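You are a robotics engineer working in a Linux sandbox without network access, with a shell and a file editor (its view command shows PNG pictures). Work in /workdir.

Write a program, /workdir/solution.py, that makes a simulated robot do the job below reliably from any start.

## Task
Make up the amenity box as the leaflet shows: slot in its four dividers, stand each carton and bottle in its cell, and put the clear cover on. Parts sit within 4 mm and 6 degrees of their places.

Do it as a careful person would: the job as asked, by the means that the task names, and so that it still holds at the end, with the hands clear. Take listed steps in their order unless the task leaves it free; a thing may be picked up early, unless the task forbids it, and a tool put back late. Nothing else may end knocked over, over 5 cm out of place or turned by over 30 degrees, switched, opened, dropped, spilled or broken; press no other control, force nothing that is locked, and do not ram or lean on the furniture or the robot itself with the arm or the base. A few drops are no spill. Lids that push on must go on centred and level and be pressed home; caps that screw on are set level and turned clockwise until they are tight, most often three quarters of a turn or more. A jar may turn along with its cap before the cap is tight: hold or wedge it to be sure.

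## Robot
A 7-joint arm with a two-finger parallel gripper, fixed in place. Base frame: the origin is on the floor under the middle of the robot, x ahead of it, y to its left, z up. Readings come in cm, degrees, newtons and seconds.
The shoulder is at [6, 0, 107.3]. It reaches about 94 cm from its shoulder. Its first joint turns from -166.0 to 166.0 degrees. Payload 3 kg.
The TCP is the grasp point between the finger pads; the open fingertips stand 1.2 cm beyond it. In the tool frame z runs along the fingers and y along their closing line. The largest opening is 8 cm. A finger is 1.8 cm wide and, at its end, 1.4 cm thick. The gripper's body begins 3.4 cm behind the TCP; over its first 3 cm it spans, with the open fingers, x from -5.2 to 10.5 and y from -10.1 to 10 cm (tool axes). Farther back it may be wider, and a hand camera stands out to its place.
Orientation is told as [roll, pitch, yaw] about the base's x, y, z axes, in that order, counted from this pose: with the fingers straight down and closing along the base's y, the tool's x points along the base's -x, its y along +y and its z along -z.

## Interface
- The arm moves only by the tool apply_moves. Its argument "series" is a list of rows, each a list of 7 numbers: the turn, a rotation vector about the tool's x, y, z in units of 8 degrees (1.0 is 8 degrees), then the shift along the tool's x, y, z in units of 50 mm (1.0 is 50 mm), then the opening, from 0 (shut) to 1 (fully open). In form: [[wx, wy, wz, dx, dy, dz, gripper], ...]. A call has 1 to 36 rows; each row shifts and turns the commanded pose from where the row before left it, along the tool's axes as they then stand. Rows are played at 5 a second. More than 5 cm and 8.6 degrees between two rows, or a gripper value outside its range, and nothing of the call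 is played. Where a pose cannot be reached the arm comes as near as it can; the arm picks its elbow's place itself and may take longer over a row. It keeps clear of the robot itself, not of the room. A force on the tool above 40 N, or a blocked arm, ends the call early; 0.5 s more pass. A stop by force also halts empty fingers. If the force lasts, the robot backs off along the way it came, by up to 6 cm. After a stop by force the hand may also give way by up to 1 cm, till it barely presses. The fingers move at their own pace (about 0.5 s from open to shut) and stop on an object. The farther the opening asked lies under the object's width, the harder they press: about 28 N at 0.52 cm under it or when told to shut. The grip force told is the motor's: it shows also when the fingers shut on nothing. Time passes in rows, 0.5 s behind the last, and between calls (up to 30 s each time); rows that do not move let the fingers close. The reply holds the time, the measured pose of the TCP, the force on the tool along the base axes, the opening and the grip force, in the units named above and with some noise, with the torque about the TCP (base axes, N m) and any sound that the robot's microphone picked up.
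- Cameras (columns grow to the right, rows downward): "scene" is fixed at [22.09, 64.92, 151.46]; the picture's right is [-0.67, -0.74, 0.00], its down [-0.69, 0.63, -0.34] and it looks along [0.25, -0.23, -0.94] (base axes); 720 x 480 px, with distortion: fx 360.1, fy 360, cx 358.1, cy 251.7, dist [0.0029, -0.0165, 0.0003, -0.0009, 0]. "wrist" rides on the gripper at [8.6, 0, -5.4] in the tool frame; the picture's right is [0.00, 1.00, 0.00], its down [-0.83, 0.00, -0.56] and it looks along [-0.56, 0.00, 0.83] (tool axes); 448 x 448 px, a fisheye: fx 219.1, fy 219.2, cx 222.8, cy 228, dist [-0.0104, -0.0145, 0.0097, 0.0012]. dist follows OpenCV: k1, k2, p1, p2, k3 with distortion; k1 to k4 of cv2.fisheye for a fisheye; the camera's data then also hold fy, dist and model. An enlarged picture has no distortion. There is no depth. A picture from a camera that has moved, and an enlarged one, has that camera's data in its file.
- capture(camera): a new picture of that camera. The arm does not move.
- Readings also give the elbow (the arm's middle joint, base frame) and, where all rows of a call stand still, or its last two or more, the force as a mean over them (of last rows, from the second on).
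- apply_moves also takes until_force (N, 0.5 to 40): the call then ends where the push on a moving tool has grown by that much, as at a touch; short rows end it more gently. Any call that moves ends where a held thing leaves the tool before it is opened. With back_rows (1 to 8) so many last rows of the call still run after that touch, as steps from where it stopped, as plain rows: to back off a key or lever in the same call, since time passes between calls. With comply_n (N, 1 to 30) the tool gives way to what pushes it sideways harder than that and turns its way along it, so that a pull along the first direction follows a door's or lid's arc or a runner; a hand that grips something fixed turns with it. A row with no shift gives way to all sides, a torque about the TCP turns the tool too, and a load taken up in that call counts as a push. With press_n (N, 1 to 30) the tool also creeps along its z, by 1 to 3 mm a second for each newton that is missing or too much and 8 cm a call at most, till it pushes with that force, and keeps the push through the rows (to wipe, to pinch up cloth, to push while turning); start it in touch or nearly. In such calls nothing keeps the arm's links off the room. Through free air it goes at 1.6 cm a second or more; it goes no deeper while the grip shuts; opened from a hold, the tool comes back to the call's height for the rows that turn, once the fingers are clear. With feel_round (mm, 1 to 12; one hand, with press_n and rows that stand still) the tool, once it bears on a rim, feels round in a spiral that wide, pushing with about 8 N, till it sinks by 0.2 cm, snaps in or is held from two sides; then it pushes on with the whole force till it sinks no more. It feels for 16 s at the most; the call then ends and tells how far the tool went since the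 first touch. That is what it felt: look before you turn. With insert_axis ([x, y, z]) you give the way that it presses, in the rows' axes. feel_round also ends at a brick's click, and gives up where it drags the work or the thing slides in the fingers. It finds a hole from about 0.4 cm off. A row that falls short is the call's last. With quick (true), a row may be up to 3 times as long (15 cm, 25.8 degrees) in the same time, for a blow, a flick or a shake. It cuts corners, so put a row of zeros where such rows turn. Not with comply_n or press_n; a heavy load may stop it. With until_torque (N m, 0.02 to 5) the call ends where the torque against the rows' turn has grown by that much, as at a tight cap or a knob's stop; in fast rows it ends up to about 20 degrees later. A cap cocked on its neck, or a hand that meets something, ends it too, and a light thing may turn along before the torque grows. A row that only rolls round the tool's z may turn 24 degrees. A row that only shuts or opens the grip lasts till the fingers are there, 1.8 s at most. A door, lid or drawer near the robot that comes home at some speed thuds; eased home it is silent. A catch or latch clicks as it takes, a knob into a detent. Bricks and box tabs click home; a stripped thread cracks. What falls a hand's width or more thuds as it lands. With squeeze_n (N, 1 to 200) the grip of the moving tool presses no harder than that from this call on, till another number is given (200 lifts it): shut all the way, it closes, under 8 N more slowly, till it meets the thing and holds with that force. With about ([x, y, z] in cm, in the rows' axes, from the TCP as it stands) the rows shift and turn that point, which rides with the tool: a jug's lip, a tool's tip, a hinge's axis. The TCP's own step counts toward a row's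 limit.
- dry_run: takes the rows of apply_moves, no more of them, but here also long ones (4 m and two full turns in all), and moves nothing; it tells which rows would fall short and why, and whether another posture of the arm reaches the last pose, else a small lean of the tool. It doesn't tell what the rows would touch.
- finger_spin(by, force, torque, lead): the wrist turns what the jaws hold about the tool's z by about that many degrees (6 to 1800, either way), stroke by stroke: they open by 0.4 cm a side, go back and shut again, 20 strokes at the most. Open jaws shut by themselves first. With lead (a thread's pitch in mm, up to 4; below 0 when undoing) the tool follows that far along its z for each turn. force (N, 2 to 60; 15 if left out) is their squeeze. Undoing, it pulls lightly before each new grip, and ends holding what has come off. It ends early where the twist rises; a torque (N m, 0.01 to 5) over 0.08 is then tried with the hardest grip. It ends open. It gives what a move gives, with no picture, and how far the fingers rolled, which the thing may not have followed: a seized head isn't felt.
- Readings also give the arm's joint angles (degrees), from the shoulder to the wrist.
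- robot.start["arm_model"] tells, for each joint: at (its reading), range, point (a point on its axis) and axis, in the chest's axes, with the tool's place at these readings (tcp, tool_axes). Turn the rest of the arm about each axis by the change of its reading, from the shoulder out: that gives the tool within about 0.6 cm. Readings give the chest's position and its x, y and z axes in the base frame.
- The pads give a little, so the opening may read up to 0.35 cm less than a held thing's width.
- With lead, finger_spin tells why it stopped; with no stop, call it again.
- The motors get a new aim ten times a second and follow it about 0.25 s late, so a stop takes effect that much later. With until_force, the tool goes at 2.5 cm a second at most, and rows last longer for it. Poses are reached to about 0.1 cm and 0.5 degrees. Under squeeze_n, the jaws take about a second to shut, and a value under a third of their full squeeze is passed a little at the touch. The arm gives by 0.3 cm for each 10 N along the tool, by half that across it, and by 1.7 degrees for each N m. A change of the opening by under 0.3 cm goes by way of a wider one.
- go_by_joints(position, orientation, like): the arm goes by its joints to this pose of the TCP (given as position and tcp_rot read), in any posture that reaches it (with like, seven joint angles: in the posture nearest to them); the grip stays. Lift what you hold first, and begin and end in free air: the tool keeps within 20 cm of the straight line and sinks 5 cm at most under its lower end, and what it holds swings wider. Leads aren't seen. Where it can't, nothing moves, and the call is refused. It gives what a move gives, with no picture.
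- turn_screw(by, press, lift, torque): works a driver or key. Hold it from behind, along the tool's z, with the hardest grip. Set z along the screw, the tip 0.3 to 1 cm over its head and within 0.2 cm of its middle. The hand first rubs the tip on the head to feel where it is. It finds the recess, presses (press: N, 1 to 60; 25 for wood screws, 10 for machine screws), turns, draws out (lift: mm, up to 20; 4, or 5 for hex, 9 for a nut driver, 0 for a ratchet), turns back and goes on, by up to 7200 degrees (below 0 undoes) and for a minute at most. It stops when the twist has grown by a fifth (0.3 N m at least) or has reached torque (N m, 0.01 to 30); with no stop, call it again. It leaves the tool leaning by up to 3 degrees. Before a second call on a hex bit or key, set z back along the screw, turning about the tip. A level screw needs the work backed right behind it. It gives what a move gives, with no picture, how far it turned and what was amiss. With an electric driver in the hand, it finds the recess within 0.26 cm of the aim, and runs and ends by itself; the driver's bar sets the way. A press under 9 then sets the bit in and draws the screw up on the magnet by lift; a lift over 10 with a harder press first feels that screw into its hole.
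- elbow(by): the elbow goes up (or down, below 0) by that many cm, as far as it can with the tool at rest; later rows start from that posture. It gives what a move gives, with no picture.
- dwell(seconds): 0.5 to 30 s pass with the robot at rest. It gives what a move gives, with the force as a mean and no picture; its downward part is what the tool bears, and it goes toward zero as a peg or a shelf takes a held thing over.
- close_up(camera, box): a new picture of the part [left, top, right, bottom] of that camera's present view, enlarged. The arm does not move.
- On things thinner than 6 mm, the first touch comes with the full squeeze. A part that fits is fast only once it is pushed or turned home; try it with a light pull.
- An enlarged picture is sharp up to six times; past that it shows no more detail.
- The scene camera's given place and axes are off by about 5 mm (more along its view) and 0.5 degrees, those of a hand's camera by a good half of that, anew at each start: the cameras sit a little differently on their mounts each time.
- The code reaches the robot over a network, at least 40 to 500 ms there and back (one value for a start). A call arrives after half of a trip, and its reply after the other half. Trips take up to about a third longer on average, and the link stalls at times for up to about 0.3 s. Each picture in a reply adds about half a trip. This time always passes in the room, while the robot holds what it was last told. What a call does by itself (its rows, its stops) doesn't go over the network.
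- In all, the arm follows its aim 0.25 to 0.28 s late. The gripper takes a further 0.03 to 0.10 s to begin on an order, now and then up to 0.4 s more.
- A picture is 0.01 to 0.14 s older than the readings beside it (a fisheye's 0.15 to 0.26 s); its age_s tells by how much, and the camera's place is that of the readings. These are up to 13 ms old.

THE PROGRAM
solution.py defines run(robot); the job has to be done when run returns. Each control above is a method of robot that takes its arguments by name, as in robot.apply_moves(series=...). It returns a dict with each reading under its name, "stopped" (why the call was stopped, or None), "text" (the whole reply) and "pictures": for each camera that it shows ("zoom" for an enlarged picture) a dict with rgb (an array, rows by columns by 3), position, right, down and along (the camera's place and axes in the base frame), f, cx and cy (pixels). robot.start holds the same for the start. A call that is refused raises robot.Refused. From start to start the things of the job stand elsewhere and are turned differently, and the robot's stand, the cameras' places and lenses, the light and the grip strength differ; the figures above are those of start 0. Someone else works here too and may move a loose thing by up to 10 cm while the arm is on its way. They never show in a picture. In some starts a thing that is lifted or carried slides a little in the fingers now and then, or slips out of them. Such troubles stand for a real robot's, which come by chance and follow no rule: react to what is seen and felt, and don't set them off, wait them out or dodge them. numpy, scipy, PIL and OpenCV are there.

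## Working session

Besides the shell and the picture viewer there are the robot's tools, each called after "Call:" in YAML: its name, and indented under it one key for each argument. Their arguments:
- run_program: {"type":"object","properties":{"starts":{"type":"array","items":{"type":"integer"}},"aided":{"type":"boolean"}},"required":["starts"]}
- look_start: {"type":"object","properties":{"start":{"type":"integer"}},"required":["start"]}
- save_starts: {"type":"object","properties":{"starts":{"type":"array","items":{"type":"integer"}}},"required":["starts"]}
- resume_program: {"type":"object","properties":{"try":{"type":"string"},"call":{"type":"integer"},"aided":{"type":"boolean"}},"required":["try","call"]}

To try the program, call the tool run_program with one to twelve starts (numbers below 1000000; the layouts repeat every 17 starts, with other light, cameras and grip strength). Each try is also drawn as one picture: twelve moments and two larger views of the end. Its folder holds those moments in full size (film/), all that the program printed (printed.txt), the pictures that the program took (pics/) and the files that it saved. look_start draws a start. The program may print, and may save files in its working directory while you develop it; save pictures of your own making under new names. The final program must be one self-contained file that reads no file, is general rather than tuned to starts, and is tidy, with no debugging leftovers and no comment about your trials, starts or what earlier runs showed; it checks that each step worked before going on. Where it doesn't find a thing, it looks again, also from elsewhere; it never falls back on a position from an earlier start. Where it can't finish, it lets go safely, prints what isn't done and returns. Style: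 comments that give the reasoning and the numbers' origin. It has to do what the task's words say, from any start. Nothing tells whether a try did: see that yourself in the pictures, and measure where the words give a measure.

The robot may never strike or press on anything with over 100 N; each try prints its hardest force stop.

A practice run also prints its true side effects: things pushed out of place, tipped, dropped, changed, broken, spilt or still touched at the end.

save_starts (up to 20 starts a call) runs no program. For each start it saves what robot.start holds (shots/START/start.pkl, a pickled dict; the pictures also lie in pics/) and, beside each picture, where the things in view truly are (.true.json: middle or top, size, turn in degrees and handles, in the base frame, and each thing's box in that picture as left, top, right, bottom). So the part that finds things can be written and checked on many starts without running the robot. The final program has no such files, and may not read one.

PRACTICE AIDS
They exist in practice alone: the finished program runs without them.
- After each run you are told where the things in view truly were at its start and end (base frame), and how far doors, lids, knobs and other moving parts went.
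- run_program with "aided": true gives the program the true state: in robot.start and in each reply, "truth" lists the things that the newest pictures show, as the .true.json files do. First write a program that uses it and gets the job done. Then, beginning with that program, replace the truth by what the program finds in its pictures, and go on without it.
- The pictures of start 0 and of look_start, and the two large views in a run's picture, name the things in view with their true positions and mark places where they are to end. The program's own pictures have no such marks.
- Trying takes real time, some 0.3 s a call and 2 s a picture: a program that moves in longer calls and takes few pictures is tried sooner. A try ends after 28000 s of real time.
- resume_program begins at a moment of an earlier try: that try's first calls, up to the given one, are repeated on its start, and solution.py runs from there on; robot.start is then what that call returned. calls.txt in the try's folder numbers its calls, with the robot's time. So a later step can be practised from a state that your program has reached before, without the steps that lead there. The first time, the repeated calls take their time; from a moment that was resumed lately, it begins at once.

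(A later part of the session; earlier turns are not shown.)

```bash
cd /workdir && cat src/30_view.py src/35_search.py
```

```text
# ----------------------------------------------------------------------------------------------
# Pictures, and the fit of a shape's edges to them.
# ----------------------------------------------------------------------------------------------


# Colours as log(red/green) and log(blue/green), which shadows leave alone, less those of the dresser's top,
# with the radius that holds nine tenths of their pixels. Read off the parts under a dozen lights.
COLOURS = dict(wood=(0.0, 0.0, 0.11), blue=(-0.66, 0.48, 0.26), green=(-0.66, -0.05, 0.22), pink=(0.0, 0.25, 0.12),
               orange=(0.02, -0.36, 0.11), tan=(-0.03, -0.23, 0.12), yellow=(-0.22, -0.21, 0.12),
               brass=(-0.19, -0.46, 0.12), white=(-0.37, 0.14, 0.1), grey=(-0.31, 0.04, 0.14), misty=(-0.27, 0.11, 0.11))


class Mount:
    """How a camera truly sits, relative to the place and axes that it reports, and its colour cast."""

    def __init__(self):
        self.fix = np.eye(4)
        self.wood = np.array([0.43, -0.26])  # the dresser's colour in a camera without a cast

    def balance(self, views):
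        """Follows the dresser's colour, the commonest one near the usual, to where it lies in these views."""
        tints = np.concatenate([v.tint[::4, ::4].reshape(-1, 2) for v in views])
        for width in (0.08, 0.06, 0.05, 0.04, 0.04):
            weights = np.exp(-0.5 * ((tints - self.wood) ** 2).sum(1) / width ** 2) + 1e-12
            self.wood = weights @ tints / weights.sum()


class View:
    def __init__(self, picture, mount, hand=None, opening=None):
        """hand, opening: the tool's pose and the jaws' width, for a picture from the wrist."""
        self.rgb, self.mount, self.hand, self.opening = picture["rgb"], mount, hand, opening
        axes = np.array([picture["right"], picture["down"], picture["along"]]).T
        self.told = pose(picture["position"], Rotation.from_matrix(axes).as_matrix())
        self.focal = np.array([picture["f"], picture.get("fy", picture["f"])], float)
        self.centre = np.array([picture["cx"], picture["cy"]], float)
        self.model = picture.get("model")
        self.dist = np.asarray(picture.get("dist", ()), float)
        self.size = np.array(self.rgb.shape[1::-1])
        self.smooth = cv2.GaussianBlur(self.rgb.astype(np.float32) + 12, (0, 0), 0.7)  # 12 tames dark grain in ratios
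        self.tint = np.log(self.smooth[..., ::2] / self.smooth[..., 1:2])

    @property
    def pose(self):
        return self.told @ self.mount.fix

    def pixels(self, points):
        """Pixels of points given in the camera's frame."""
        xy, z = points[..., :2], points[..., 2:]
        if self.model == "fisheye":
            r = np.maximum(np.linalg.norm(xy, axis=-1, keepdims=True), 1e-9)
            a = np.minimum(np.arctan2(r, z), 1.5)
            xy = xy / r * a * np.polyval(np.r_[self.dist[::-1], 1], a * a)
        else:
            xy = xy / np.maximum(z, 1e-3)
            if self.model:
                k1, k2, p1, p2, k3 = self.dist
                r2 = np.minimum((xy ** 2).sum(-1, keepdims=True), 3.0)  # the polynomial folds back farther out
                xy = (xy * (1 + r2 * (k1 + r2 * (k2 + r2 * k3))) + r2 * [p2, p1]
                      + 2 * xy * (xy @ [p2, p1])[..., None])
        return xy * self.focal + self.centre

    def project(self, points):
        return self.pixels(apply(inverse(self.pose), points))

    def inside(self, pixels, border=2):
        ok = ((pixels >= border) & (pixels <= self.size - 1 - border)).all(-1)
        if self.model == "fisheye":  # the lens's picture is a disc that just fits the frame
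            ok &= np.linalg.norm(pixels - self.size / 2, axis=-1) < self.size[0] / 2 - border
        return ok

    def sample(self, image, pixels):
        flat = pixels.reshape(-1, 2).astype(np.float32)
        # remap takes no more than 32766 rows or columns
        grid = np.resize(flat, (-(-len(flat) // 512), 512, 2))
        out = cv2.remap(image, grid, None, cv2.INTER_LINEAR, borderMode=cv2.BORDER_REPLICATE)
        return out.reshape((-1,) + image.shape[2:])[:len(flat)].reshape(pixels.shape[:-1] + image.shape[2:])

    def likeness(self, colours, pixels):
        """From 0 to 1, how like one of the colours each pixel is."""
        tint = self.sample(self.tint, pixels) - self.mount.wood
        return np.max([1 / (1 + (((tint - COLOURS[c][:2]) ** 2).sum(-1) / COLOURS[c][2] ** 2) ** 2) for c in colours], 0)

    def free(self):
        """A mask of the pixels that the hand leaves free, for when there are too many points to trace."""
        mask = np.ones(self.rgb.shape[:2], np.float32)
        if self.hand is not None:
            for low, high in hand_shape(round(self.opening, 1)).blocks:
                cuts = np.linspace(low[1], high[1], 9)  # in slices, as the fisheye bends long edges
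                for ends in zip(cuts, cuts[1:]):
                    outline = self.project(apply(self.hand, spread((low[0], high[0]), ends, (max(low[2], -5), high[2]))))
                    cv2.fillConvexPoly(mask, cv2.convexHull(np.clip(outline, -9000, 9000).astype(np.int32)), 0)
        return mask

    def shows(self, points, others=(), margin=0.1):
        """Which points are in the picture, and behind neither the hand nor the other (shape, pose) pairs."""
        eye = self.pose[:3, 3]
        ok = self.inside(self.project(points))
        solids = list(others)
        if self.hand is not None:
            solids.append((hand_shape(round(self.opening, 1)), self.hand))
        for shape, T in solids:
            back = inverse(T)
            ok[ok] = ~shape.hides(apply(back, eye), apply(back, points[ok]), margin)
        return ok


class Track:
    """The edges found in one view within reach (cm) of where a shape at pose T would show its own."""

    STEPS = 4  # candidate edges kept for each piece

    def __init__(self, view, shape, T, reach, others=(), colours=()):
        """colours: if given, an edge counts only where one of them shows within 5 pixels."""
        self.view = view
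        to_camera = inverse(view.pose) @ T
        point, tangent, half = shape.edges(inverse(to_camera)[:3, 3])
        shown = view.shows(apply(T, point), others, 0.1 + reach / 4)
        ends = [view.pixels(apply(to_camera, point + s * half[:, None] * tangent)) for s in (-1, 1)]
        length = np.linalg.norm(ends[1] - ends[0], axis=1)
        shown &= length > 1.0
        self.point, self.axis, self.count = point[shown], np.abs(tangent[shown]).argmax(1), int(shown.sum())
        if not self.count:
            return
        along = (ends[1] - ends[0])[shown]
        self.normal = unit(along[:, ::-1] * [1, -1])
        seen = apply(to_camera, self.point)
        middle = view.pixels(seen)
        self.base = (middle * self.normal).sum(1)
        self.scale = view.focal[0] / np.maximum(np.linalg.norm(seen, axis=1) if view.model else seen[:, 2], 1)
        # Profiles across each piece, averaged along it against the grain.
        self.span = int(np.clip(reach * np.median(self.scale), 3, 70)) + 2
        across = np.arange(-self.span, self.span + 1)
        grid = (middle[:, None, None] + across[:, None, None] * self.normal[:, None, None]
                + np.linspace(-0.4, 0.4, 5)[:, None] * along[:, None, None])
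        profile = view.sample(view.smooth, grid).mean(2)
        slope = np.gradient(profile, axis=1)
        strength = np.linalg.norm(slope, axis=2) * view.inside(grid[:, :, 2])
        left, mid, right = strength[:, :-2], strength[:, 1:-1], strength[:, 2:]
        # An edge is placed by its slope, but weighed by the slope's ratio to the brightness, which shadows leave alone.
        contrast = np.linalg.norm(slope / profile, axis=2)[:, 1:-1]
        peak = np.where((mid > left) & (mid >= right) & (left * right > 0), contrast, 0)
        if colours:
            beside = ndimage.maximum_filter1d(view.likeness(colours, grid[:, 1:-1, 2]), 11, axis=1)
            peak *= np.clip(2.5 * beside - 0.2, 0, 1)
        offset = across[1:-1] + 0.5 * (left - right) / np.minimum(left - 2 * mid + right, -1e-9)
        # 0.03 a pixel is about the weakest true edge (a wall's top against its side); grain stays under 0.01.
        self.ridge = peak ** 2 / (peak ** 2 + 0.03 ** 2)
        best = np.argsort(-peak, axis=1)[:, :self.STEPS]
        self.found = self.base[:, None] + np.take_along_axis(offset, best, 1)
        self.weight = np.take_along_axis(self.ridge * np.sqrt(peak / (peak.max(1, keepdims=True) + 1e-9)), best, 1)

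    def across(self, to_camera):
        return (self.view.pixels(apply(to_camera, self.point)) * self.normal).sum(-1)

    def misses(self, across, blur):
        """How far (pixels) each piece is from the edges within about blur (cm), how sure that is, and
        the spread that its miss is judged by."""
        sigma = np.hypot(blur * self.scale, 0.6)
        miss = self.found - across[:, None]
        like = self.weight * np.exp(-0.5 * (miss / sigma[:, None]) ** 2)
        total = like.sum(1)
        return (like * miss).sum(1) / (total + 1e-9), total / (total + 0.15), sigma

    def votes(self, moves, blur):
        """The summed strength of the edges that the pieces fall on, for many sets of moves (pixels) at once."""
        width = max(1.0, blur * np.median(self.scale))
        ridge = ndimage.grey_dilation(self.ridge, size=(1, 2 * int(width / 2) + 1))
        ridge = np.pad(ndimage.gaussian_filter1d(ridge, width / 2, axis=1), ((0, 0), (1, 1)))
        place = np.clip((moves + (self.span + 0.5)).astype(int), 0, ridge.shape[1] - 1)
        return ridge[np.arange(self.count), place].sum(1)


def linearise(tracks, placer, size):
    """Where the tracks' pieces show under the parameters x, as a function, and its slopes at zero;
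    placer(x) gives each track's shape-to-camera pose."""
    def predict(x):
        return [t.across(T) for t, T in zip(tracks, placer(x))]

    at = np.concatenate(predict(np.zeros(size)))
    return predict, np.stack([(np.concatenate(predict(1e-4 * e)) - at) / 1e-4 for e in np.eye(size)], 1)


def adjust(tracks, placer, prior, blurs, mean=0.0):
    """Gauss-Newton for the parameters under which the tracks' edges fit; they are expected within prior
    of mean. The edges are matched ever more narrowly, by blurs (cm). Returns the parameters and, for
    each piece, how surely it found an edge."""
    prior, x = np.maximum(prior, 1e-6), np.zeros(len(prior))
    predict, slopes = linearise(tracks, placer, len(x))
    for blur in np.repeat(blurs, 3):
        miss, sure, sigma = map(np.concatenate, zip(*[t.misses(a, blur) for t, a in zip(tracks, predict(x))]))
        weighted = slopes * (sure / sigma ** 2)[:, None]
        x += np.linalg.solve(weighted.T @ slopes + np.diag(prior ** -2), weighted.T @ miss + (mean - x) / prior ** 2)
    return x, sure


def fit(views, shape, T, spans, others=(), pivot=None, colours=(), slack=0.5):
    """The pose near T at which the shape's edges lie on those in the views, and the share of them that do:
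    exactly zero if too few of them would be in sight.
    spans: how far it may be shifted (cm) along and turned (degrees) about the axes of pivot, a frame
    that is the shape's own if left out. slack: how far it is expected to be off, as a share of the spans."""
    pivot = T if pivot is None else pivot
    held = inverse(pivot) @ T
    corners = apply(held, shape.corners)
    spans = np.r_[spans[:3], np.radians(spans[3:])]
    sways = spans * np.r_[1, 1, 1, [np.linalg.norm(np.cross(e, corners), axis=1).max() for e in (X, Y, Z)]]
    reach, at, share = max(0.3, np.linalg.norm(sways)), pivot, 0.0
    # A grid of poses first, since a shape's many parallel edges would trap a descent; then two descents.
    for reach, blurs in ((reach, None), (max(0.35, reach / 4), (0.1, 0.05)), (0.2, (0.04, 0.02))):
        tracks = [t for t in (Track(v, shape, at @ held, reach, others, colours) for v in views) if t.count]
        if sum(t.count for t in tracks) < 8:
            return T, 0.0
        cameras = [inverse(t.view.pose) @ at for t in tracks]

        def placer(x):
            return [camera @ twist(x) @ held for camera in cameras]

        if blurs:
            x, sure = adjust(tracks, placer, spans * slack, blurs, untwist(inverse(at) @ pivot))
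            # The few pieces across a long thing say as much about its place as the many along it.
            axes = np.concatenate([t.axis for t in tracks])
            share = float(np.average(sure, weights=np.bincount(axes)[axes] ** -0.5))
        else:
            step = 0.08
            while np.prod(2 * (sways // step) + 1) > 6000:
                step *= 1.15
            grid = spread(*[np.arange(-n, n + 1) * span / max(n, 1) for n, span in zip(sways // step, spans)])
            slopes = np.split(linearise(tracks, placer, 6)[1], np.cumsum([t.count for t in tracks]))
            x = grid[np.argmax(sum(t.votes(grid @ s.T, step) for t, s in zip(tracks, slopes)))]
        at = at @ twist(x)
    return at @ held, share


def refit(views, shape, T, narrow, wide, others=(), pivot=None):
    """As fit, for a shape that has most likely stayed put: the wide search has to fit clearly better to be believed."""
    near, far = (fit(views, shape, T, spans, others, pivot) for spans in (narrow, wide))
    return far if far[1] > near[1] + 0.05 else near


def support(views, shape, T, others=()):
    """The number of edge pieces that the views bear out at T, less those they don't. Unlike the share, it
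    counts against a pose that turns away ribs or a stripe which do show."""
    tracks = [t for t in (Track(v, shape, T, 0.15, others) for v in views) if t.count]
    return sum((t.misses(t.base, 0.02)[1] - 0.4).sum() for t in tracks)
# ----------------------------------------------------------------------------------------------
# Things, and the search for them by colour.
# ----------------------------------------------------------------------------------------------


class Thing:
    def __init__(self, name, shape, colours, spots=(), body=None, period=180, place=None, upright=np.eye(4)):
        """body: points that show one of its colours from wherever they are seen, by default a grid through
        its bulk; spots: more such (colours, points); period: the turn about z after which it looks the same;
        place: where it belongs, in the box's frame; upright: how it stands on level ground."""
        if body is None:
            inset = np.minimum(0.3, shape.size / 2.5)
            body = spread(*map(np.linspace, shape.low + inset, shape.high - inset, (7, 2, 2)))
        self.name, self.shape, self.colours, self.period = name, shape, colours, period
        self.marks = [(colours, body), *spots]
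        self.place, self.upright = place, upright
        self.pose, self.lost = None, True  # where it was last seen, in the base frame, and whether that is in doubt
        self.holder = None  # the rack or the box, if it stands in one
        self.packed = False

    def rests(self):
        """The ways it can lie on level ground, each with the number of regrasps from there to upright. A regrasp
        turns it by a right angle about the jaws' closing line, so a long part gets off its side by way of its end."""
        if self.place is None or self.shape is COVER:
            return [(0, self.upright)]
        side = 1 + (self.shape.size[0] > FULL_OPENING)
        tilts = [(0, np.eye(4)), (side, turn(X, 90)), (2 * (self.shape not in (PLAIN, SHORT)), turn(X, 180))]
        if self.shape is not BOTTLE:
            tilts += [(side, turn(X, -90)), (1, turn(Y, 90)), (1, turn(Y, -90))]
        return [(rank, self.grounded(T)) for rank, T in tilts]

    def grounded(self, T):
        """The pose turned as T is, in which it touches the ground with its middle over the origin."""
        T = pose(axes=T[:3, :3]) @ shift(*-self.shape.core)
        return shift(z=-apply(T, self.shape.corners)[:, 2].min()) @ T

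    def turned(self, T, how):
        return T @ shift(*self.shape.core) @ how @ shift(*-self.shape.core)

    def alike(self, T):
        """The poses in which it looks just as it does at T."""
        flips = [np.eye(4)] + [turn(X, 180)] * (self.shape in (PLAIN, SHORT))
        return [self.turned(T, turn(Z, yaw) @ flip) for yaw in range(0, 360, self.period or 15) for flip in flips]

    def lookalikes(self, T):
        """Poses in which it fills about the same space as at T."""
        if self.shape is COVER:
            return [T]
        turns = [np.eye(4), turn(X, 180)] + [turn(Y, 180), turn(Z, 180)] * (self.shape is GROOVED)
        if self.shape in (SHORT, SHOWER_CAP, SEWING_KIT):
            turns += [turn(Y, 90) @ t for t in turns]
        return [self.turned(T, how) for how in turns]

    def swivel(self, T, sway):
        """The turn about the vertical (degrees) that moves its ends by about sway cm, if a turn shows at T."""
        round_and_upright = not self.period and abs(T[2, 2]) > 0.7
        return 0.0 if round_and_upright else float(np.clip(50 * sway / self.shape.size.max(), 1, 12))

    def rim(self):
        """Points on the ground 1 cm round the thing, as it stands upright."""
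        corners = apply(self.upright, self.shape.corners)
        foot = corners[corners[:, 2] < corners[:, 2].min() + 3]
        (x0, y0, _), (x1, y1, _) = foot.min(0) - 1, foot.max(0) + 1
        return np.r_[spread(np.linspace(x0, x1, 6), (y0, y1), [0]), spread((x0, x1), np.linspace(y0, y1, 5)[1:-1], [0])]

    def looks(self, views, T, others=()):
        """From 0 to 1, how well its colours show if it is at T."""
        shares = []
        for colours, points in self.marks:
            points = apply(T, points)
            seen = np.concatenate([v.likeness(colours, v.project(points))[v.shows(points, others)] for v in views])
            shares.append(seen.sum() / (len(seen) + 1))
        return float(np.mean(shares))


def circle(radius, z):
    return np.array([turn(Z, a)[:3, 0] * radius + z * Z for a in range(0, 360, 45)])


def fixtures():
    """The leaflet, the box and the rack."""
    lean = turn(X, -LEAFLET_LEAN)
    apron = apply(inverse(lean), np.r_[spread(np.linspace(-20, 20, 9), [-0.8], [0]), spread((-21.8, 21.8), (0.3, 1.5), [0])])
    margin = np.r_[spread(np.linspace(-20.3, 20.3, 9), [0], (0.7, 2.5)), spread((-20.3, 20.3), [0], (5, 8))]
    tray = np.r_[spread(np.linspace(-11, 11, 7), (-5.2, 0, 5.2), [BASE]), spread((-9.8, 0, 9.8), (-4.2, 4.2), [RIM - 0.2])]
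    base = spread(np.linspace(-9.6, 9.6, 7), (-4.6, -1.8, 1.8, 4.6), [RACK_FLOOR])
    return (Thing("leaflet", LEAFLET, ("white",), [(("wood",), apron)], margin, period=360, upright=lean),
            Thing("box", BOX, ("tan",), body=tray),
            Thing("rack", FULL_RACK, ("yellow",), body=base, period=360))


def parts():
    """What goes into the box, in the leaflet's order, each centred in the slot or cell that the leaflet draws it in."""
    def cell(left, right, front, back):
        return shift((left + right) / 2, (front + back) / 2, FLOOR)

    def bottle(name, left, right):
        spots = [(("white",), circle(0.7, 5.8)), (("yellow",), circle(1.2, 4.1))]
        return Thing(name, BOTTLE, ("white", "yellow"), spots, np.r_[circle(1, 0.5), circle(1, 3)], 0, cell(left, right, *row))

    half, (first, second) = SHEET / 2, SHORT_XS
    row = (-INNER_Y, GROOVED_Y - half)
    return [
        Thing("plain long divider", PLAIN, ("white", "grey"), place=shift(0, PLAIN_Y, FLOOR)),
        Thing("grooved long divider", GROOVED, ("grey",), period=360, place=shift(0, GROOVED_Y, FLOOR)),
        Thing("left short divider", SHORT, ("grey",), place=cell(first, first, *row) @ turn(Z, 90)),
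        Thing("right short divider", SHORT, ("grey",), place=cell(second, second, *row) @ turn(Z, 90)),
        Thing("blue dental kit", DENTAL, ("blue",), place=cell(0, 0, PLAIN_Y + half, INNER_Y)),
        Thing("green dental kit", DENTAL, ("green",), place=cell(0, 0, GROOVED_Y + half, PLAIN_Y - half)),
        Thing("shower cap", SHOWER_CAP, ("pink",), place=cell(-INNER_X, first - half, *row)),
        Thing("sewing kit", SEWING_KIT, ("orange",), place=cell(first + half, second - half, *row)),
        bottle("left bottle", second + half, PARTITION_X - 0.15),
        bottle("right bottle", PARTITION_X + 0.15, INNER_X),
        Thing("cover", COVER, ("misty",), [(("brass",), circle(0.6, 8.7))],
              spread(np.linspace(-10, 10, 7), (-4.4, 4.4), (0.4, 6.4)), place=shift(z=FLOOR)),
    ]


class Plan:
    """A map of the ground round a centre, on which the views are laid at any height."""

    CELL = 0.4

    def __init__(self, views, centre, radius):
        self.views, self.radius, self.centre = views, radius, np.asarray(centre, float)
        steps = np.arange(-radius - 24, radius + 24, self.CELL)  # 24: half the leaflet, the widest thing
        self.points = spread(steps, steps, [0]).reshape(len(steps), len(steps), 3) + self.centre
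        self.pixels, self.layers = {}, {}

    def layer(self, colours, height):
        """For each cell, how well the views agree that one of the colours is that high over it."""
        level = round(height / self.CELL)
        if level not in self.pixels:
            self.pixels[level] = []
            for view in self.views:
                seen = apply(inverse(view.pose), self.points + level * self.CELL * Z).astype(np.float32)
                ok = seen[..., 2] > 0.4 * np.linalg.norm(seen, axis=2)
                pixels = view.pixels(seen[ok]).astype(np.float32)
                free = view.inside(pixels) & (view.sample(view.free, pixels) > 0.5)
                ok[ok] = free
                self.pixels[level].append((ok, pixels[free]))
        if (colours, level) not in self.layers:
            total, count = np.zeros((2, *self.points.shape[:2]), np.float32)
            for view, (ok, pixels) in zip(self.views, self.pixels[level]):
                if len(pixels):
                    total[ok] += view.likeness(colours, pixels)
                    count += ok
            self.layers[colours, level] = total / (count + 0.2)
        return self.layers[colours, level]

    def candidates(self, thing):
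        """Yields (score, pose), best first, for the thing standing upright on the ground:
        its colours should fill its bulk, and not the ground round it."""
        rest = thing.upright
        groups = [(colours, apply(rest, points), 1 / len(thing.marks)) for colours, points in thing.marks]
        first = self.layer(thing.colours, groups[0][1][:, 2].min())
        near = np.linalg.norm(self.points - self.centre, axis=2) < self.radius
        seeds = np.argwhere(near & (ndimage.maximum_filter(first, 7) > 0.4))
        groups.append((thing.colours, thing.rim(), -0.5))
        yaws = np.arange(0, max(thing.period, 1), np.clip(90 / thing.shape.size.max(), 3, 12))
        scores = np.zeros((len(yaws), len(seeds)), np.float32)
        cells = seeds @ [len(first), 1]
        for row, yaw in zip(scores, yaws):
            for colours, points, weight in groups:
                offsets = np.rint(apply(turn(Z, yaw), points)[:, :2] / self.CELL).astype(int) @ [len(first), 1]
                for offset, height in zip(offsets, points[:, 2]):
                    row += weight / len(points) * self.layer(colours, height).take(cells + offset, mode="clip")
        scores, yaws = scores.max(0), yaws[scores.argmax(0)]
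        while scores.size and scores.max() > 0.15:
            i = scores.argmax()
            yield float(scores[i]), pose(self.points[tuple(seeds[i])]) @ turn(Z, yaws[i]) @ rest
            scores[np.linalg.norm(seeds - seeds[i], axis=1) * self.CELL < 2.0] = 0
```

```bash
cd /workdir && cat src/37_fallen.py src/40_arm.py
```

```text
# ----------------------------------------------------------------------------------------------
# The search for a part that has fallen, and may lean on anything in any way.
# ----------------------------------------------------------------------------------------------


class Evidence:
    """What enlarged views say about colours at any point in space, beyond what the known things explain."""

    STEP = 2  # pixels to a cell

    def __init__(self, views, known):
        """known: (shape, pose, colours) triples; no colours for a thing that may show any."""
        self.views, self.maps, self.cache = views, [], {}
        for view in views:
            pixels = spread(*[np.arange(0, n, self.STEP) for n in view.size]).astype(float)
            ahead = apply(view.pose, np.c_[(pixels - view.centre) / view.focal, np.ones(len(pixels))])
            depth, explained = np.full(len(pixels), np.inf), np.ones(len(pixels))
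            for shape, T, colours in [*known, (hand_shape(round(view.opening, 1)), view.hand, ())]:
                entry = shape.entry(apply(inverse(T), view.pose[:3, 3]), apply(inverse(T), ahead), 0.08, opaque=True)
                nearer = entry < depth
                if nearer.any():
                    depth[nearer], explained[nearer] = entry[nearer], view.likeness(colours, pixels[nearer]) if colours else 1
            self.maps.append((pixels, depth, explained))

    def at(self, colours, points):
        """From -0.5 to 1, the mean over the views; one in which a point is hidden says nothing."""
        total = np.zeros(points.shape[:-1], np.float32)
        for i, (view, (pixels, depth, explained)) in enumerate(zip(self.views, self.maps)):
            cells = -(-view.size // self.STEP)
            if (colours, i) not in self.cache:
                like = view.likeness(colours, pixels)
                self.cache[colours, i] = ndimage.gaussian_filter((like * (1 - explained) - 0.5 * (1 - like)).reshape(cells), 1).ravel()
            seen = apply(inverse(view.pose), points)
            u, v = np.rint(view.pixels(seen) / self.STEP).astype(int).T
            cell = np.clip(u * cells[1] + v, 0, len(depth) - 1)
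            shown = (u >= 0) & (u < cells[0]) & (v >= 0) & (v < cells[1]) & (seen[:, 2] < depth[cell] + 0.3)
            total += self.cache[colours, i][cell] * shown
        return total / len(self.views)

    def candidates(self, thing, centre, radius):
        """Yields (score, pose), best first and each 0.5 cm or more from the others. Thousands of guesses start
        where the colours show and climb by ever smaller random steps; the worse ones drop out on the way."""
        shape, count = thing.shape, 4000
        corners = shape.corners - shape.middle

        def placed(places, axes, points):
            return (axes @ (points - shape.middle).T).transpose(0, 2, 1) + places[:, None]

        def rate(places, axes):
            places[:, 2] = np.maximum(places[:, 2], centre[2] - (axes[:, 2] @ corners.T).min(1))
            return np.mean([self.at(colours, placed(places, axes, points).reshape(-1, 3)).reshape(len(places), -1).mean(1)
                            for colours, points in thing.marks], 0)

        colours, points = thing.marks[-1]
        seeds = centre + rng.uniform([-radius, -radius, 0], [radius, radius, shape.size.max() / 2 + 6], (300000, 3))
        odds = np.maximum(self.at(colours, seeds), 0).astype(float) ** 4 + 1e-12
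        seeds = seeds[rng.choice(len(seeds), count, p=odds / odds.sum())]
        rests = np.array([rest[:3, :3] for _, rest in thing.rests()])
        axes = (Rotation.from_rotvec(rng.normal(0, 0.4, (count, 3)) * rng.random((count, 1))).as_matrix()
                @ Rotation.from_rotvec(rng.uniform(0, 2 * np.pi, (count, 1)) * Z).as_matrix() @ rests[rng.integers(len(rests), size=count)])
        places = seeds - axes @ (points.mean(0) - shape.middle)
        scores = rate(places, axes)
        for step, rounds, keep in ((1.6, 3, 1500), (1.0, 8, 500), (0.5, 20, 200), (0.25, 40, 100), (0.12, 40, 100)):
            for _ in range(rounds):
                moves = rng.normal(0, step, (len(places), 6)) * (rng.random((len(places), 6)) < 0.5)
                tried = places + moves[:, :3], axes @ Rotation.from_rotvec(moves[:, 3:] / shape.lever).as_matrix()
                rated = rate(*tried)
                better = rated > scores
                places[better], axes[better], scores[better] = tried[0][better], tried[1][better], rated[better]
            best = np.argsort(-scores)[:keep]
            places, axes, scores = places[best], axes[best], scores[best]
        taken = np.zeros((0, 8, 3))
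        for score, place, turned, outline in zip(scores, places, axes, placed(places, axes, shape.corners)):
            if (np.linalg.norm(taken[:, None] - outline[:, None], axis=3).min(2).max(1) > 0.5).all():
                taken = np.r_[taken, outline[None]]
                yield float(score), pose(place, turned) @ shift(*-shape.middle)
# ----------------------------------------------------------------------------------------------
# The arm: reach, clearance and moves.
# ----------------------------------------------------------------------------------------------

DOWN = np.diag([-1.0, 1.0, -1.0])  # the tool's axes at orientation [0, 0, 0]
# From the arm model: the wrist lies 20.7 behind the TCP and 8.8 off the tool's axis, and gets
# 71.9 from the shoulder; 0.9 of that is kept back, since a straight elbow steers badly.
WRIST_BACK, WRIST_ASIDE, MAX_STRETCH = 20.7, 8.8, 71.0
SPIN_RANGE = (-112.0, 202.0)  # the last joint's range less 7 degrees, as the hand's yaw against the arm's heading


class Trouble(Exception):
    """A step did not work out; the caller looks again and decides."""


def tool_pose(position, yaw, lean=(0, 0, 0)):
    """Fingers down and leaned by a rotation vector (degrees), then turned till the camera looks toward yaw."""
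    return pose(position, turn(Z, yaw)[:3, :3] @ Rotation.from_rotvec(lean, degrees=True).as_matrix() @ DOWN)


def yaw_of(T):
    """The yaw that tool_pose takes to give T."""
    x, z = -T[..., :3, 0], -T[..., :3, 2]
    return heading(x - x[..., 2:] / (1.0001 + z[..., 2:]) * z)


def lean_of(T):
    """The lean that tool_pose takes to give T."""
    return turn(Z, -yaw_of(T))[:3, :3] @ unit(np.cross(-Z, T[:3, 2])) * angle(-Z, T[:3, 2])


def solid_blocks(blocks, poses):
    """Middles, axes and half sizes of the blocks at each of the poses."""
    poses = np.reshape(poses, (-1, 4, 4))
    middles = np.einsum("kij,nj->kni", poses[:, :3, :3], blocks.mean(1)) + poses[:, None, :3, 3]
    halves = (blocks[:, 1] - blocks[:, 0]) / 2
    return middles.reshape(-1, 3), np.repeat(poses[:, :3, :3], len(blocks), 0), np.tile(halves, (len(poses), 1))


class Obstacles:
    def __init__(self, solids):
        """solids: (blocks, pose) pairs."""
        self.middles, self.axes, self.halves = map(np.concatenate, zip(*[solid_blocks(*s) for s in solids]))
        self.extents = np.einsum("nij,nj->ni", np.abs(self.axes), self.halves)

    def gaps(self, blocks, poses, enough=1.0):
        """The least gap to the blocks at each of the poses, below zero where they overlap; gaps over enough are not told
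        apart. It is the widest separation along the 15 axes that can part two blocks, so it never overstates."""
        middles, axes, halves = solid_blocks(blocks, poses)
        extents = np.einsum("nij,nj->ni", np.abs(axes), halves)
        i, j = np.nonzero((np.abs(middles[:, None] - self.middles) - extents[:, None] - self.extents).max(2) < enough)
        gaps = np.full(len(middles) // len(blocks), float(enough))
        if len(i):
            a, b = axes[i].transpose(0, 2, 1), self.axes[j].transpose(0, 2, 1)
            ways = np.concatenate([a, b, unit(np.cross(a[:, :, None], b[:, None]).reshape(-1, 9, 3) + 1e-7)], 1)
            apart = (np.abs(ways @ (middles[i] - self.middles[j])[..., None]) - np.abs(ways @ axes[i]) @ halves[i][..., None]
                     - np.abs(ways @ self.axes[j]) @ self.halves[j][..., None])
            np.minimum.at(gaps, i // len(blocks), apart.max((1, 2)))
        return gaps

    def clearance(self, blocks, poses, enough=1.0):
        return self.gaps(blocks, poses, enough).min()


class Arm:
    def __init__(self, robot):
        self.robot = robot
        self.shoulder = np.array(robot.start["chest position"]) + robot.start["arm_model"]["point"][0]
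        self.grip = float(np.clip(robot.start["gripper_width"] / FULL_OPENING, 0, 1))
        self.bias = np.eye(4)
        self.take(robot.start)

    def take(self, reply):
        self.reply = reply
        axes = Rotation.from_euler("xyz", reply["tcp_rot"], degrees=True).as_matrix() @ DOWN
        self.at = pose(reply["position"], axes) @ self.bias
        self.scatter = np.eye(4)
        self.opening = reply["gripper_width"]
        self.force = np.array(reply.get("mean force", reply["contact_force"]), float)
        return reply

    def correct(self, T):
        """The readings stray up to 1 mm from the pose that a picture tells, which is the one that the parts are seen from."""
        self.bias, self.at = self.bias @ inverse(self.at) @ T, T

    # Where the hand can be. These take whole arrays of points or poses too.

    def polar(self, point):
        """Distance and heading from the shoulder's axis."""
        v = point[..., :2] - self.shoulder[:2]
        return np.linalg.norm(v, axis=-1), heading(v)

    def around(self, radius, bearing, z):
        return np.r_[self.shoulder[:2] + radius * turn(Z, bearing)[:2, 0], z]

    def stretch(self, T):
        """How far the wrist has to be from the shoulder, at the least."""
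        x, y, z = np.einsum("...ij,...i->j...", T[..., :3, :3], self.shoulder - T[..., :3, 3])
        return np.hypot(np.hypot(x, y) - WRIST_ASIDE, z + WRIST_BACK)

    def spin(self, T):
        middle = np.mean(SPIN_RANGE)
        return middle + wrap(yaw_of(T) - self.polar(T[..., :3, 3])[1] - middle)

    def reaches(self, T):
        stretch, spin = self.stretch(T), self.spin(T)
        return (stretch > 25) & (stretch < MAX_STRETCH) & (spin > SPIN_RANGE[0]) & (spin < SPIN_RANGE[1])

    def swing(self, A, B):
        """Poses from A to B, with the hand spinning the way that its last joint allows. The line is straight,
        which keeps a load over the dresser, unless it is long enough to cut in toward the robot."""
        ends = np.array([[*T[:3, 3], *self.polar(T[:3, 3]), self.spin(T), *lean_of(T)] for T in (A, B)])
        change = ends[1] - ends[0]
        n = int(max(gap(A, B)[0] / 3.5, abs(change[4] + change[5]) / 7.5, np.linalg.norm(change[6:]) / 5)) + 1
        return [tool_pose((x, y, z) if abs(change[4]) < 75 else self.around(r, bearing, z), bearing + spin, lean)
                for x, y, z, r, bearing, spin, *lean in ends[0] + np.linspace(0, 1, n + 1)[1:, None] * change]

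    # Moves.

    def rows(self, path, step, sweep=8.0):
        """Rows from the measured pose through the poses of path, by at most step cm and sweep degrees,
        each with the pose that it leads to."""
        rows, last = [], self.at @ self.scatter
        for goal in path:
            distance, degrees = gap(last, goal)
            n = max(1, int(np.ceil(max(distance / step, degrees / sweep))))
            stops = [between(last, goal, i / n) for i in range(n + 1)]
            for A, B in zip(stops, stops[1:]):
                v = untwist(inverse(A) @ B)
                rows.append(([*(np.degrees(v[3:]) / 8).tolist(), *(v[:3] / 5).tolist(), self.grip], B))
            last = goal
        return rows

    def still(self, n):
        return [[0.0] * 6 + [self.grip]] * n

    def play(self, rows, **options):
        return self.take(self.robot.apply_moves(series=rows, **options))

    def follow(self, path, step=4.0, rest=0, exact=True, **options):
        """Moves through the poses and rests for that many rows. False if a stop ended it; a row that
        merely falls short is no stop, so an exact move's arrival is checked too."""
        while len(path):
            rows = self.rows(path, step)
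            now, later = rows[:32], rows[32:]
            if self.play([row for row, _ in now] + self.still(0 if later else rest), **options)["stopped"]:
                return False
            distance, degrees = gap(self.at, now[-1][1])
            if exact and (distance > 0.8 or degrees > 3):
                raise Trouble(f"the arm ended {distance:.1f} cm and {degrees:.0f} degrees from its aim")
            # Friction scatters each landing by about 0.5 mm; making up for all of that would double the next one's.
            limits = np.repeat([0.06, np.radians(0.2)], 3)
            self.scatter = twist(np.clip(0.6 * untwist(inverse(self.at) @ now[-1][1]), -limits, limits))
            path = [T for _, T in later]
        return True

    def set_opening(self, width, **options):
        self.grip = float(np.clip(width / FULL_OPENING, 0, 1))
        self.play(self.still(1), **options)
```

```bash
cd /workdir && cat src/50_bench.py
```

```text
# ----------------------------------------------------------------------------------------------
# What is known of the dresser and the things on it, how it is found out, and the way between them.
# ----------------------------------------------------------------------------------------------

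DRESSER_HEIGHT = 80.0  # a first guess for the search; calibrate() measures it
# From here the whole depth of the dresser shows above the fingers, which pass over the 29 cm leaflet.
SURVEY_RADIUS, SURVEY_HEIGHT = 62.0, 36.0
CARRY_HEIGHT = 8.0  # 1 cm over the tallest part but the cover's knob, wherever it may have been moved to


def raised(T, by):
    return shift(z=by) @ T


def footing(T):
    """The level frame at T's origin, in which a thing on the ground slides and turns."""
    along = T[:3, 0] if abs(T[2, 0]) < 0.7 else T[:3, 1]
    return pose(T[:3, 3]) @ turn(Z, heading(along))


class Eye:
    """The wrist camera."""

    def __init__(self, robot, arm):
        self.robot, self.arm, self.mount = robot, arm, Mount()
        self.lens = View(robot.start["pictures"]["wrist"], self.mount)
        self.seat = inverse(arm.at) @ self.lens.told

    def view(self, picture):
        view = View(picture, self.mount, opening=self.arm.opening)
        view.hand = view.told @ inverse(self.seat)
        self.arm.correct(view.hand)
        return view

    def wide(self):
        return self.view(self.robot.capture(camera="wrist")["pictures"]["wrist"])

    def close(self, points):
        """An enlarged picture of the space between the points, as far as it shows inside the lens's disc."""
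        points = np.asarray(points)
        points = np.linspace(points[:, None], points[None], 12).reshape(-1, 3)
        points = apply(inverse(self.arm.at @ self.seat @ self.mount.fix), points)
        shown = points[:, 1] < 0.9 * points[:, 2]  # the hand's body hides all from 40 degrees under the camera's axis
        pixels = self.lens.pixels(points[shown] if shown.any() else points)
        low, high = np.clip([pixels.min(0) - 10, pixels.max(0) + 10], 30, self.lens.size - 30)
        grow = np.maximum(0, 50 - (high - low)) / 2
        box = [float(v) for v in (*(low - grow), *(high + grow))]
        return self.view(self.robot.close_up(camera="wrist", box=box)["pictures"]["zoom"])


class Bench:
    def __init__(self, robot):
        self.robot, self.arm = robot, Arm(robot)
        self.eye = Eye(robot, self.arm)
        self.leaflet, self.box, self.rack = fixtures()
        self.parts = parts()
        self.ground = DRESSER_HEIGHT
        self.top = None  # the dresser's top: its middle with y toward the wall, and its half length and depth
        self.load = None  # the part in the hand, and its pose in the tool's frame

    # What stands where.

    def standing(self, but=()):
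        skip = [*but, *(self.load or ())[:1]]
        return [t for t in (self.leaflet, self.box, self.rack, *self.parts)
                if not (t.lost or t in skip or t.holder and t.holder.lost)]

    def screens(self, *but):
        """What may hide a thing from the camera."""
        load = [(self.load[0].shape, self.arm.at @ self.load[1])] if self.load and self.load[0] not in but else []
        return [(t.shape, t.pose) for t in self.standing(but)] + load

    def solids(self, *but):
        return [(LEAFLET_BULK if t is self.leaflet else t.shape.hulls, t.pose) for t in self.standing(but)]

    def obstacles(self, *but):
        """The things, the dresser and the wall."""
        solids = self.solids(*but)
        if self.top is None:
            return Obstacles(solids + [(block(400, 400, (-9, 0))[None], shift(z=self.ground))])
        T, (length, depth) = self.top
        return Obstacles(solids + [(np.array([block(2 * length + 2, 2 * depth + 2, (-80, 0)),
                                              block(400, (depth, depth + 20), (-80, 150))]), T)])

    def on_dresser(self, shape, T, margin):
        top, half = self.top
        return (np.abs(apply(inverse(top) @ T, shape.corners)[..., :2]) < np.subtract(half, margin)).all((-2, -1))

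    def contents(self, thing, T):
        """The parts that stand in the thing, and their poses if it is at T."""
        return [(p, T @ inverse(thing.pose) @ p.pose) for p in self.parts if p.holder is thing]

    def move(self, thing, T):
        """Notes the thing's new pose; the parts that stand in it go along."""
        for part, moved in self.contents(thing, T):
            part.pose = moved
        thing.pose, thing.lost = T, False

    # The way.

    def bodies(self):
        """The blocks of the hand and of its load, each with its pose in the tool's frame."""
        hand = hand_blocks(max(self.arm.opening, self.arm.grip * FULL_OPENING)), np.eye(4)
        return [hand, (self.load[0].shape.hulls, self.load[1])] if self.load else [hand]

    def travel_height(self, hand):
        """The least height of the TCP for moving across, with the hand turned as given."""
        corners = np.concatenate([apply(T, spread(*b.T)) for blocks, T in self.bodies() for b in blocks])
        return self.ground + CARRY_HEIGHT - (corners @ hand[2, :3]).min()

    def route(self, goal):
        """Up, across and down to the goal: as low as is clear, and drawn in toward the robot where the leaflet is near."""
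        arm, obstacles, bodies = self.arm, self.obstacles(), self.bodies()
        lowest = max(map(self.travel_height, (arm.at, goal)))
        for rise, pull in sorted(itertools.product((0, 2.5, 6, 12, 22), (0, 4, 9, 16)), key=sum):
            ends = [raised(T, max(0, lowest + rise - T[2, 3])) for T in (arm.at, goal)]
            inner = [shift(*(-pull * unit((T[:3, 3] - arm.shoulder)[:2]))) @ T for T in ends]
            across = arm.swing(*inner)
            if pull:
                across = arm.swing(ends[0], inner[0]) + across + arm.swing(inner[1], ends[1])
            way = np.reshape(across[:-1], (-1, 4, 4))  # its ends are given, however narrow
            if arm.reaches(way).all() and all((obstacles.gaps(blocks, way @ T) > 0.8).all() for blocks, T in bodies):
                # Each corner comes twice: the arm lags, and would cut it without that pause.
                return [ends[0], ends[0], *across, ends[1], goal]
        raise Trouble("there is no clear way for the hand")

    def clear_of_things(self, T):
        """A pose for a look, drawn in toward the robot as far as it takes to stay clear of the leaflet."""
        obstacles, inward = self.obstacles(), -unit((T[:3, 3] - self.arm.shoulder)[:2])
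        options = [shift(*(pull * inward)) @ T for pull in range(0, 25, 3)]
        return next((P for P in options if self.arm.reaches(P) and obstacles.clearance(hand_blocks(FULL_OPENING), P, 2) > 1.2), options[-1])

    def go(self, goal):
        if not self.arm.follow(self.route(goal), rest=2):
            raise Trouble(f"the move was stopped: {self.arm.reply['stopped']}")

    # Finding things.

    def judge(self, thing, views, T, slide=1.2):
        """Fits the thing, sliding and swivelling on its ground from T. Returns how well edges and colours agree, and its pose."""
        screens = self.screens(thing) + [(p.shape, moved) for p, moved in self.contents(thing, T)]
        T, share = fit(views, thing.shape, T, (slide, slide, 0, 0, 0, thing.swivel(T, slide)), screens, footing(T))
        return share * thing.looks(views, T, screens), T

    def find(self, thing, plan, views):
        """The best (agreement, pose) among the plan's candidates that stand clear of the other things."""
        obstacles = self.obstacles(thing)

        def ways(T):
            # Colours may not tell a thing's ends apart, and the cover has the wall's: only its knob's place is sure.
            middle = pose(apply(T, thing.shape.middle))
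            turned = [middle @ turn(Z, yaw) @ inverse(middle) @ T for yaw in range(0, thing.period or 1, 5 if thing.shape is COVER else 180)]
            clear = [W for W in turned if (self.top is None or self.on_dresser(thing.shape, W, (-20, -5)))
                     and obstacles.clearance(thing.shape.hulls, W) > -0.8]
            return sorted(clear, key=lambda W: -thing.looks(views, W))[:12]

        guesses = filter(None, (ways(T) for _, T in itertools.islice(plan.candidates(thing), 200)))
        found = [self.judge(thing, views, T) for guess in itertools.islice(guesses, 4) for T in guess]
        return max(found, key=lambda f: f[0], default=(0.0, None))

    def first_bearing(self):
        """Where the box or a long carton shows best in the first pictures."""
        views = [View(self.robot.start["pictures"]["scene"], Mount()), self.eye.wide()]
        plan = Plan(views, [*self.arm.shoulder[:2], self.ground], 90)
        marked = [self.box] + [p for p in self.parts if p.shape is DENTAL]
        found = [c for thing in marked for c in itertools.islice(plan.candidates(thing), 1)]
        return self.arm.polar((max(found, key=lambda c: c[0])[1] if found else self.arm.at)[:3, 3])[1]

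    def overview(self, bearing):
        """A wide and an enlarged picture from high up."""
        self.go(tool_pose(self.arm.around(SURVEY_RADIUS, bearing, self.ground + SURVEY_HEIGHT), bearing))
        field = [self.arm.around(r, bearing + d, self.ground) for r in (54, 95) for d in (-17, 17)]
        return self.eye.wide(), self.eye.close(field)

    def find_box(self):
        """Looks where the first pictures point, then farther and farther round. Returns the pictures."""
        first = self.first_bearing()
        for bearing in first + np.array([0, 30, -30, 65, -65, 100, -100, 140, -140]):
            if abs(bearing) < 150:
                wide, close = self.overview(bearing)
                self.eye.mount.balance([close])
                agreement, T = self.find(self.box, Plan([wide], self.arm.around(72, bearing, self.ground), 45), [close, wide])
                if agreement > 0.3:
                    self.move(self.box, T)
                    return
        raise Trouble("the box is nowhere to be seen")

    def outline_dresser(self, plan):
        """The smallest rectangle round the wood-coloured ground; the wall stands along its far side."""
        strips = plan.layer(("wood",), 0) > 0.55  # where things crowd, only narrow strips join its parts
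        wood = ndimage.binary_opening(strips, iterations=3)
        labels, _ = ndimage.label(ndimage.binary_dilation(strips, iterations=12))
        patch = wood & (labels == np.argmax(np.bincount(labels[wood])))
        middle, sides, yaw = cv2.minAreaRect(plan.points[patch][:, :2].astype(np.float32))
        T = shift(*middle, self.ground) @ turn(Z, yaw + 90 * (sides[0] < sides[1]))
        if apply(inverse(T), self.arm.shoulder)[1] > 0:
            T = T @ turn(Z, 180)
        self.top = T, (max(sides) / 2, min(sides) / 2)

    def calibrate(self):
        """Measures how the camera sits on the hand, and the box's pose with the dresser's height. Spinning the
        hand tells the camera's sideways error from the box's, and leaning it does the same for the height."""
        arm, T, views = self.arm, self.box.pose, []
        radius, bearing = arm.polar(T[:3, 3])
        for spin, back, height, pitch in ((-85, 4, 16, 0), (0, 8, 13, -25), (0, 3, 16, 0), (85, 4, 16, 0), (180, 6, 16, 20)):
            self.go(self.clear_of_things(tool_pose(arm.around(radius - back, bearing, self.ground + height), bearing + spin, pitch * Y)))
            views.append(self.eye.close(apply(T, BOX.corners)))
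        # Only the ribs and the partition tell the box's front from its back.
        ways = [[fit([v], BOX, T @ turn(Z, yaw), (1.3, 1.3, 0.8, 0, 0, 3)) for v in views] for yaw in (0, 180)]
        fits = max(ways, key=lambda way: sum(share for _, share in way))
        if np.mean([share for _, share in fits]) < 0.5:
            raise Trouble("the box does not show clearly")
        T = fits[0][0]

        def misses(x):
            seen = [inverse(v.pose @ twist(x[4:])) @ T @ twist([*x[:3], 0, 0, x[3]]) for v in views]
            return np.concatenate([(apply(S, BOX.corners) - apply(inverse(v.pose) @ F, BOX.corners)).ravel()
                                   for S, v, (F, _) in zip(seen, views, fits)] + [x[4:7] * 0.1, x[7:] * 10])

        x = least_squares(misses, np.zeros(10), loss="soft_l1", f_scale=0.1).x
        T, self.eye.mount.fix = T @ twist([*x[:3], 0, 0, x[3]]), self.eye.mount.fix @ twist(x[4:])
        for reach, blurs in ((0.4, (0.1, 0.05)), (0.2, (0.04, 0.02)), (0.2, (0.02,))):
            x, _ = adjust([Track(v, BOX, T, reach) for v in views],
                          lambda x: [inverse(v.pose @ twist(x[6:])) @ T @ twist(x[:6]) for v in views],
                          [1, 1, 1, 0, 0, 0.05, 0.5, 0.5, 0.5, 0.01, 0.01, 0.01], blurs)
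            T, self.eye.mount.fix = T @ twist(x[:6]), self.eye.mount.fix @ twist(x[6:])
        self.box.pose, self.ground = T, T[2, 3]

    def survey(self):
        """Finds everything. The parts lie within 40 degrees of the box, and each shows from two or three of the stops."""
        self.find_box()
        bearing = self.arm.polar(self.box.pose[:3, 3])[1]
        wides, closes = zip(*[self.overview(bearing + d) for d in (36, 18, 0, -18, -36)])
        self.eye.mount.balance(closes)
        plan = Plan(wides, self.box.pose[:3, 3], 55)
        self.outline_dresser(plan)
        if not (self.spot(self.leaflet, plan, closes) and self.spot(self.box, plan, closes)):
            raise Trouble("the leaflet or the box does not show")
        self.calibrate()
        plan = Plan(wides, self.box.pose[:3, 3], 55)  # again, with the camera's true place and the dresser's height
        self.outline_dresser(plan)
        for thing in (self.leaflet, self.rack, *self.parts[:3:-1]):
            self.spot(thing, plan, closes)

    def spot(self, thing, plan, views):
        """Notes where the thing is, if it shows well enough."""
        agreement, T = self.find(thing, plan, views)
        note(f"spot {thing.name[:7]} {agreement:.2f}", T is not None and (T[:3, 3], T[2, :3].round(2))) if thing.pose is not None or agreement < 0.35 else 0  #D
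        if agreement < 0.29:  # a thing that is there scores 0.4 or more, unless it is half hidden
            return False
        if thing.place is None and thing.pose is not None:  # the box and the rack look much the same from either end
            T = min(T, T @ turn(Z, 180), key=lambda way: gap(way, thing.pose)[1])
        self.move(thing, T)
        if thing.shape is FULL_RACK:  # from here on the dividers are things of their own
            thing.shape = RACK
            for divider, place in zip(self.parts, IN_RACK):
                divider.pose, divider.holder, divider.lost = T @ place, thing, False
        return True

    def evidence(self, part, views):
        top, (length, depth) = self.top
        known = [(t.shape, t.pose, () if t.shape in (LEAFLET, COVER) else t.colours) for t in self.standing([part])]
        return Evidence(views, [(Shape([block(2 * length, 2 * depth, (-5, 0))], pitch=50), top, ("wood",)), *known])

    def locate(self, part, views, centre, radius):
        """Notes where a part is that may lie in any way within radius of the centre, if it shows well enough."""
        shape, screens, obstacles = part.shape, self.screens(part), self.obstacles(part)

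        def refined(T, sway):
            turns = np.degrees(sway / shape.lever) * [1, 1, bool(part.period)]
            return fit(views, shape, T, (*[0.7 * sway] * 3, *turns), screens, T @ shift(*shape.core))

        def flat(T):
            up = max(np.r_[T[:3, :3].T, -T[:3, :3].T], key=lambda axis: axis[2])
            T = shift(*apply(T, shape.core)[:2], self.ground) @ part.grounded(turn(unit(np.cross(up, Z)), angle(up, Z)) @ T)
            return fit(views, shape, T, (0.5, 0.5, 0, 0, 0, part.swivel(T, 0.5)), screens, footing(T @ shift(*shape.core)))[0]

        def freed(T):
            """Hidden edges leave a fit free to slide into other things: this is the least move back out of them."""
            moves = spread(*[np.linspace(-0.6, 0.6, 7)] * 3)
            gaps = obstacles.gaps(shape.hulls[:1] if len(shape.blocks) else shape.hulls, pose(moves) @ T, 0)
            return shift(*moves[np.argmin(np.linalg.norm(moves, axis=1) - 4 * np.minimum(gaps + 0.05, 0))]) @ T

        def best(ways):
            # Most falls end flat on the dresser; with half the freedoms, such a pose may fit a little worse and still win.
            options = [(bonus * support(views, shape, T, screens), T) for way in ways for bonus, T in ((1, way), (1.15, flat(way)))]
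            return max(options, key=lambda option: option[0])

        guesses = [refined(T, 0.55) for _, T in itertools.islice(self.evidence(part, views).candidates(part, centre, radius), 12)]
        agreements = [share * np.sqrt(part.looks(views, T, screens)) for T, share in guesses]
        note(f"locate {part.name[:7]} {max(agreements):.2f}")  #D
        if max(agreements) < 0.25:  # a part that is there scores about 0.4 or more
            return False
        _, T = best(T for (T, _), agreement in zip(guesses, agreements) if agreement >= max(0.25, 0.6 * max(agreements)))
        pieces, T = best(refined(way, 0.4)[0] for way in part.lookalikes(T))
        note("   sup", np.round([pieces]))  #D
        if pieces < 15:  # in the open even a short divider has over 30, and a chance likeness next to none
            return False
        part.holder = None
        self.move(part, freed(T if part.period else T @ turn(Z, heading(T[2]))))  # a round part gets one level closing line
        for place in part.alike(self.box.pose @ part.place):
            if np.abs(apply(place, shape.corners) - apply(T, shape.corners)).max() < 0.4:  # it fell right into its place
                part.pose, part.holder = place, self.box
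        note("   ->", apply(part.pose, shape.middle) - self.ground * Z, part.pose[2, :3] * 10)  #D
        return True

    def look_for(self, thing, T, radius):
        """Looks for the thing within radius of T, from four sides and some 30 degrees off the vertical, and if it is
        lost also from straight above, down into the cells. Notes where it is. False if it does not show."""
        centre, corners = np.r_[apply(T, thing.shape.middle)[:2], self.ground], apply(T, thing.shape.corners)
        field = centre + circle(radius + thing.shape.size.max() / 3, 0)
        height = 22 if thing.lost else max(22, corners[:, 2].max() - self.ground + 9)
        bearing, views = self.arm.polar(centre)[1], []
        stops = [(-80, 7), (0, 7), (80, 7), (170, 7)] + [(80, -self.eye.seat[0, 3])] * thing.lost
        for spin, back in sorted(stops, reverse=bool(self.arm.spin(self.arm.at) > 45)):
            self.go(self.clear_of_things(tool_pose(centre - back * turn(Z, bearing + spin)[:3, 0] + height * Z, bearing + spin)))
            views.append(self.eye.close(field if thing.lost else np.r_[field, corners]))
        if thing in self.parts:
            return self.locate(thing, views, centre, radius + 6)
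        return self.spot(thing, Plan(views, centre, radius + 6), views)

    def search(self, thing):
        """Looks for a thing that is not where it was: 12 cm round there, then over the whole dresser."""
        if thing.pose is not None and self.look_for(thing, thing.pose, 12):
            return
        centre = self.box.pose[:3, 3]
        wides, closes = zip(*[self.overview(self.arm.polar(centre)[1] + d) for d in (-45, -27, -9, 9, 27, 45)])
        if thing in self.parts:
            guesses = [T for score, T in self.evidence(thing, closes).candidates(thing, centre, 65) if score > 0.03]
            for _ in range(3):
                if guesses and self.look_for(thing, guesses[0], 8):
                    return
                guesses = [T for T in guesses if gap(T, guesses[0])[0] > 10]
        elif self.spot(thing, Plan(wides, centre, 65), closes):
            return
        raise Trouble(f"the {thing.name} is nowhere to be seen")
```

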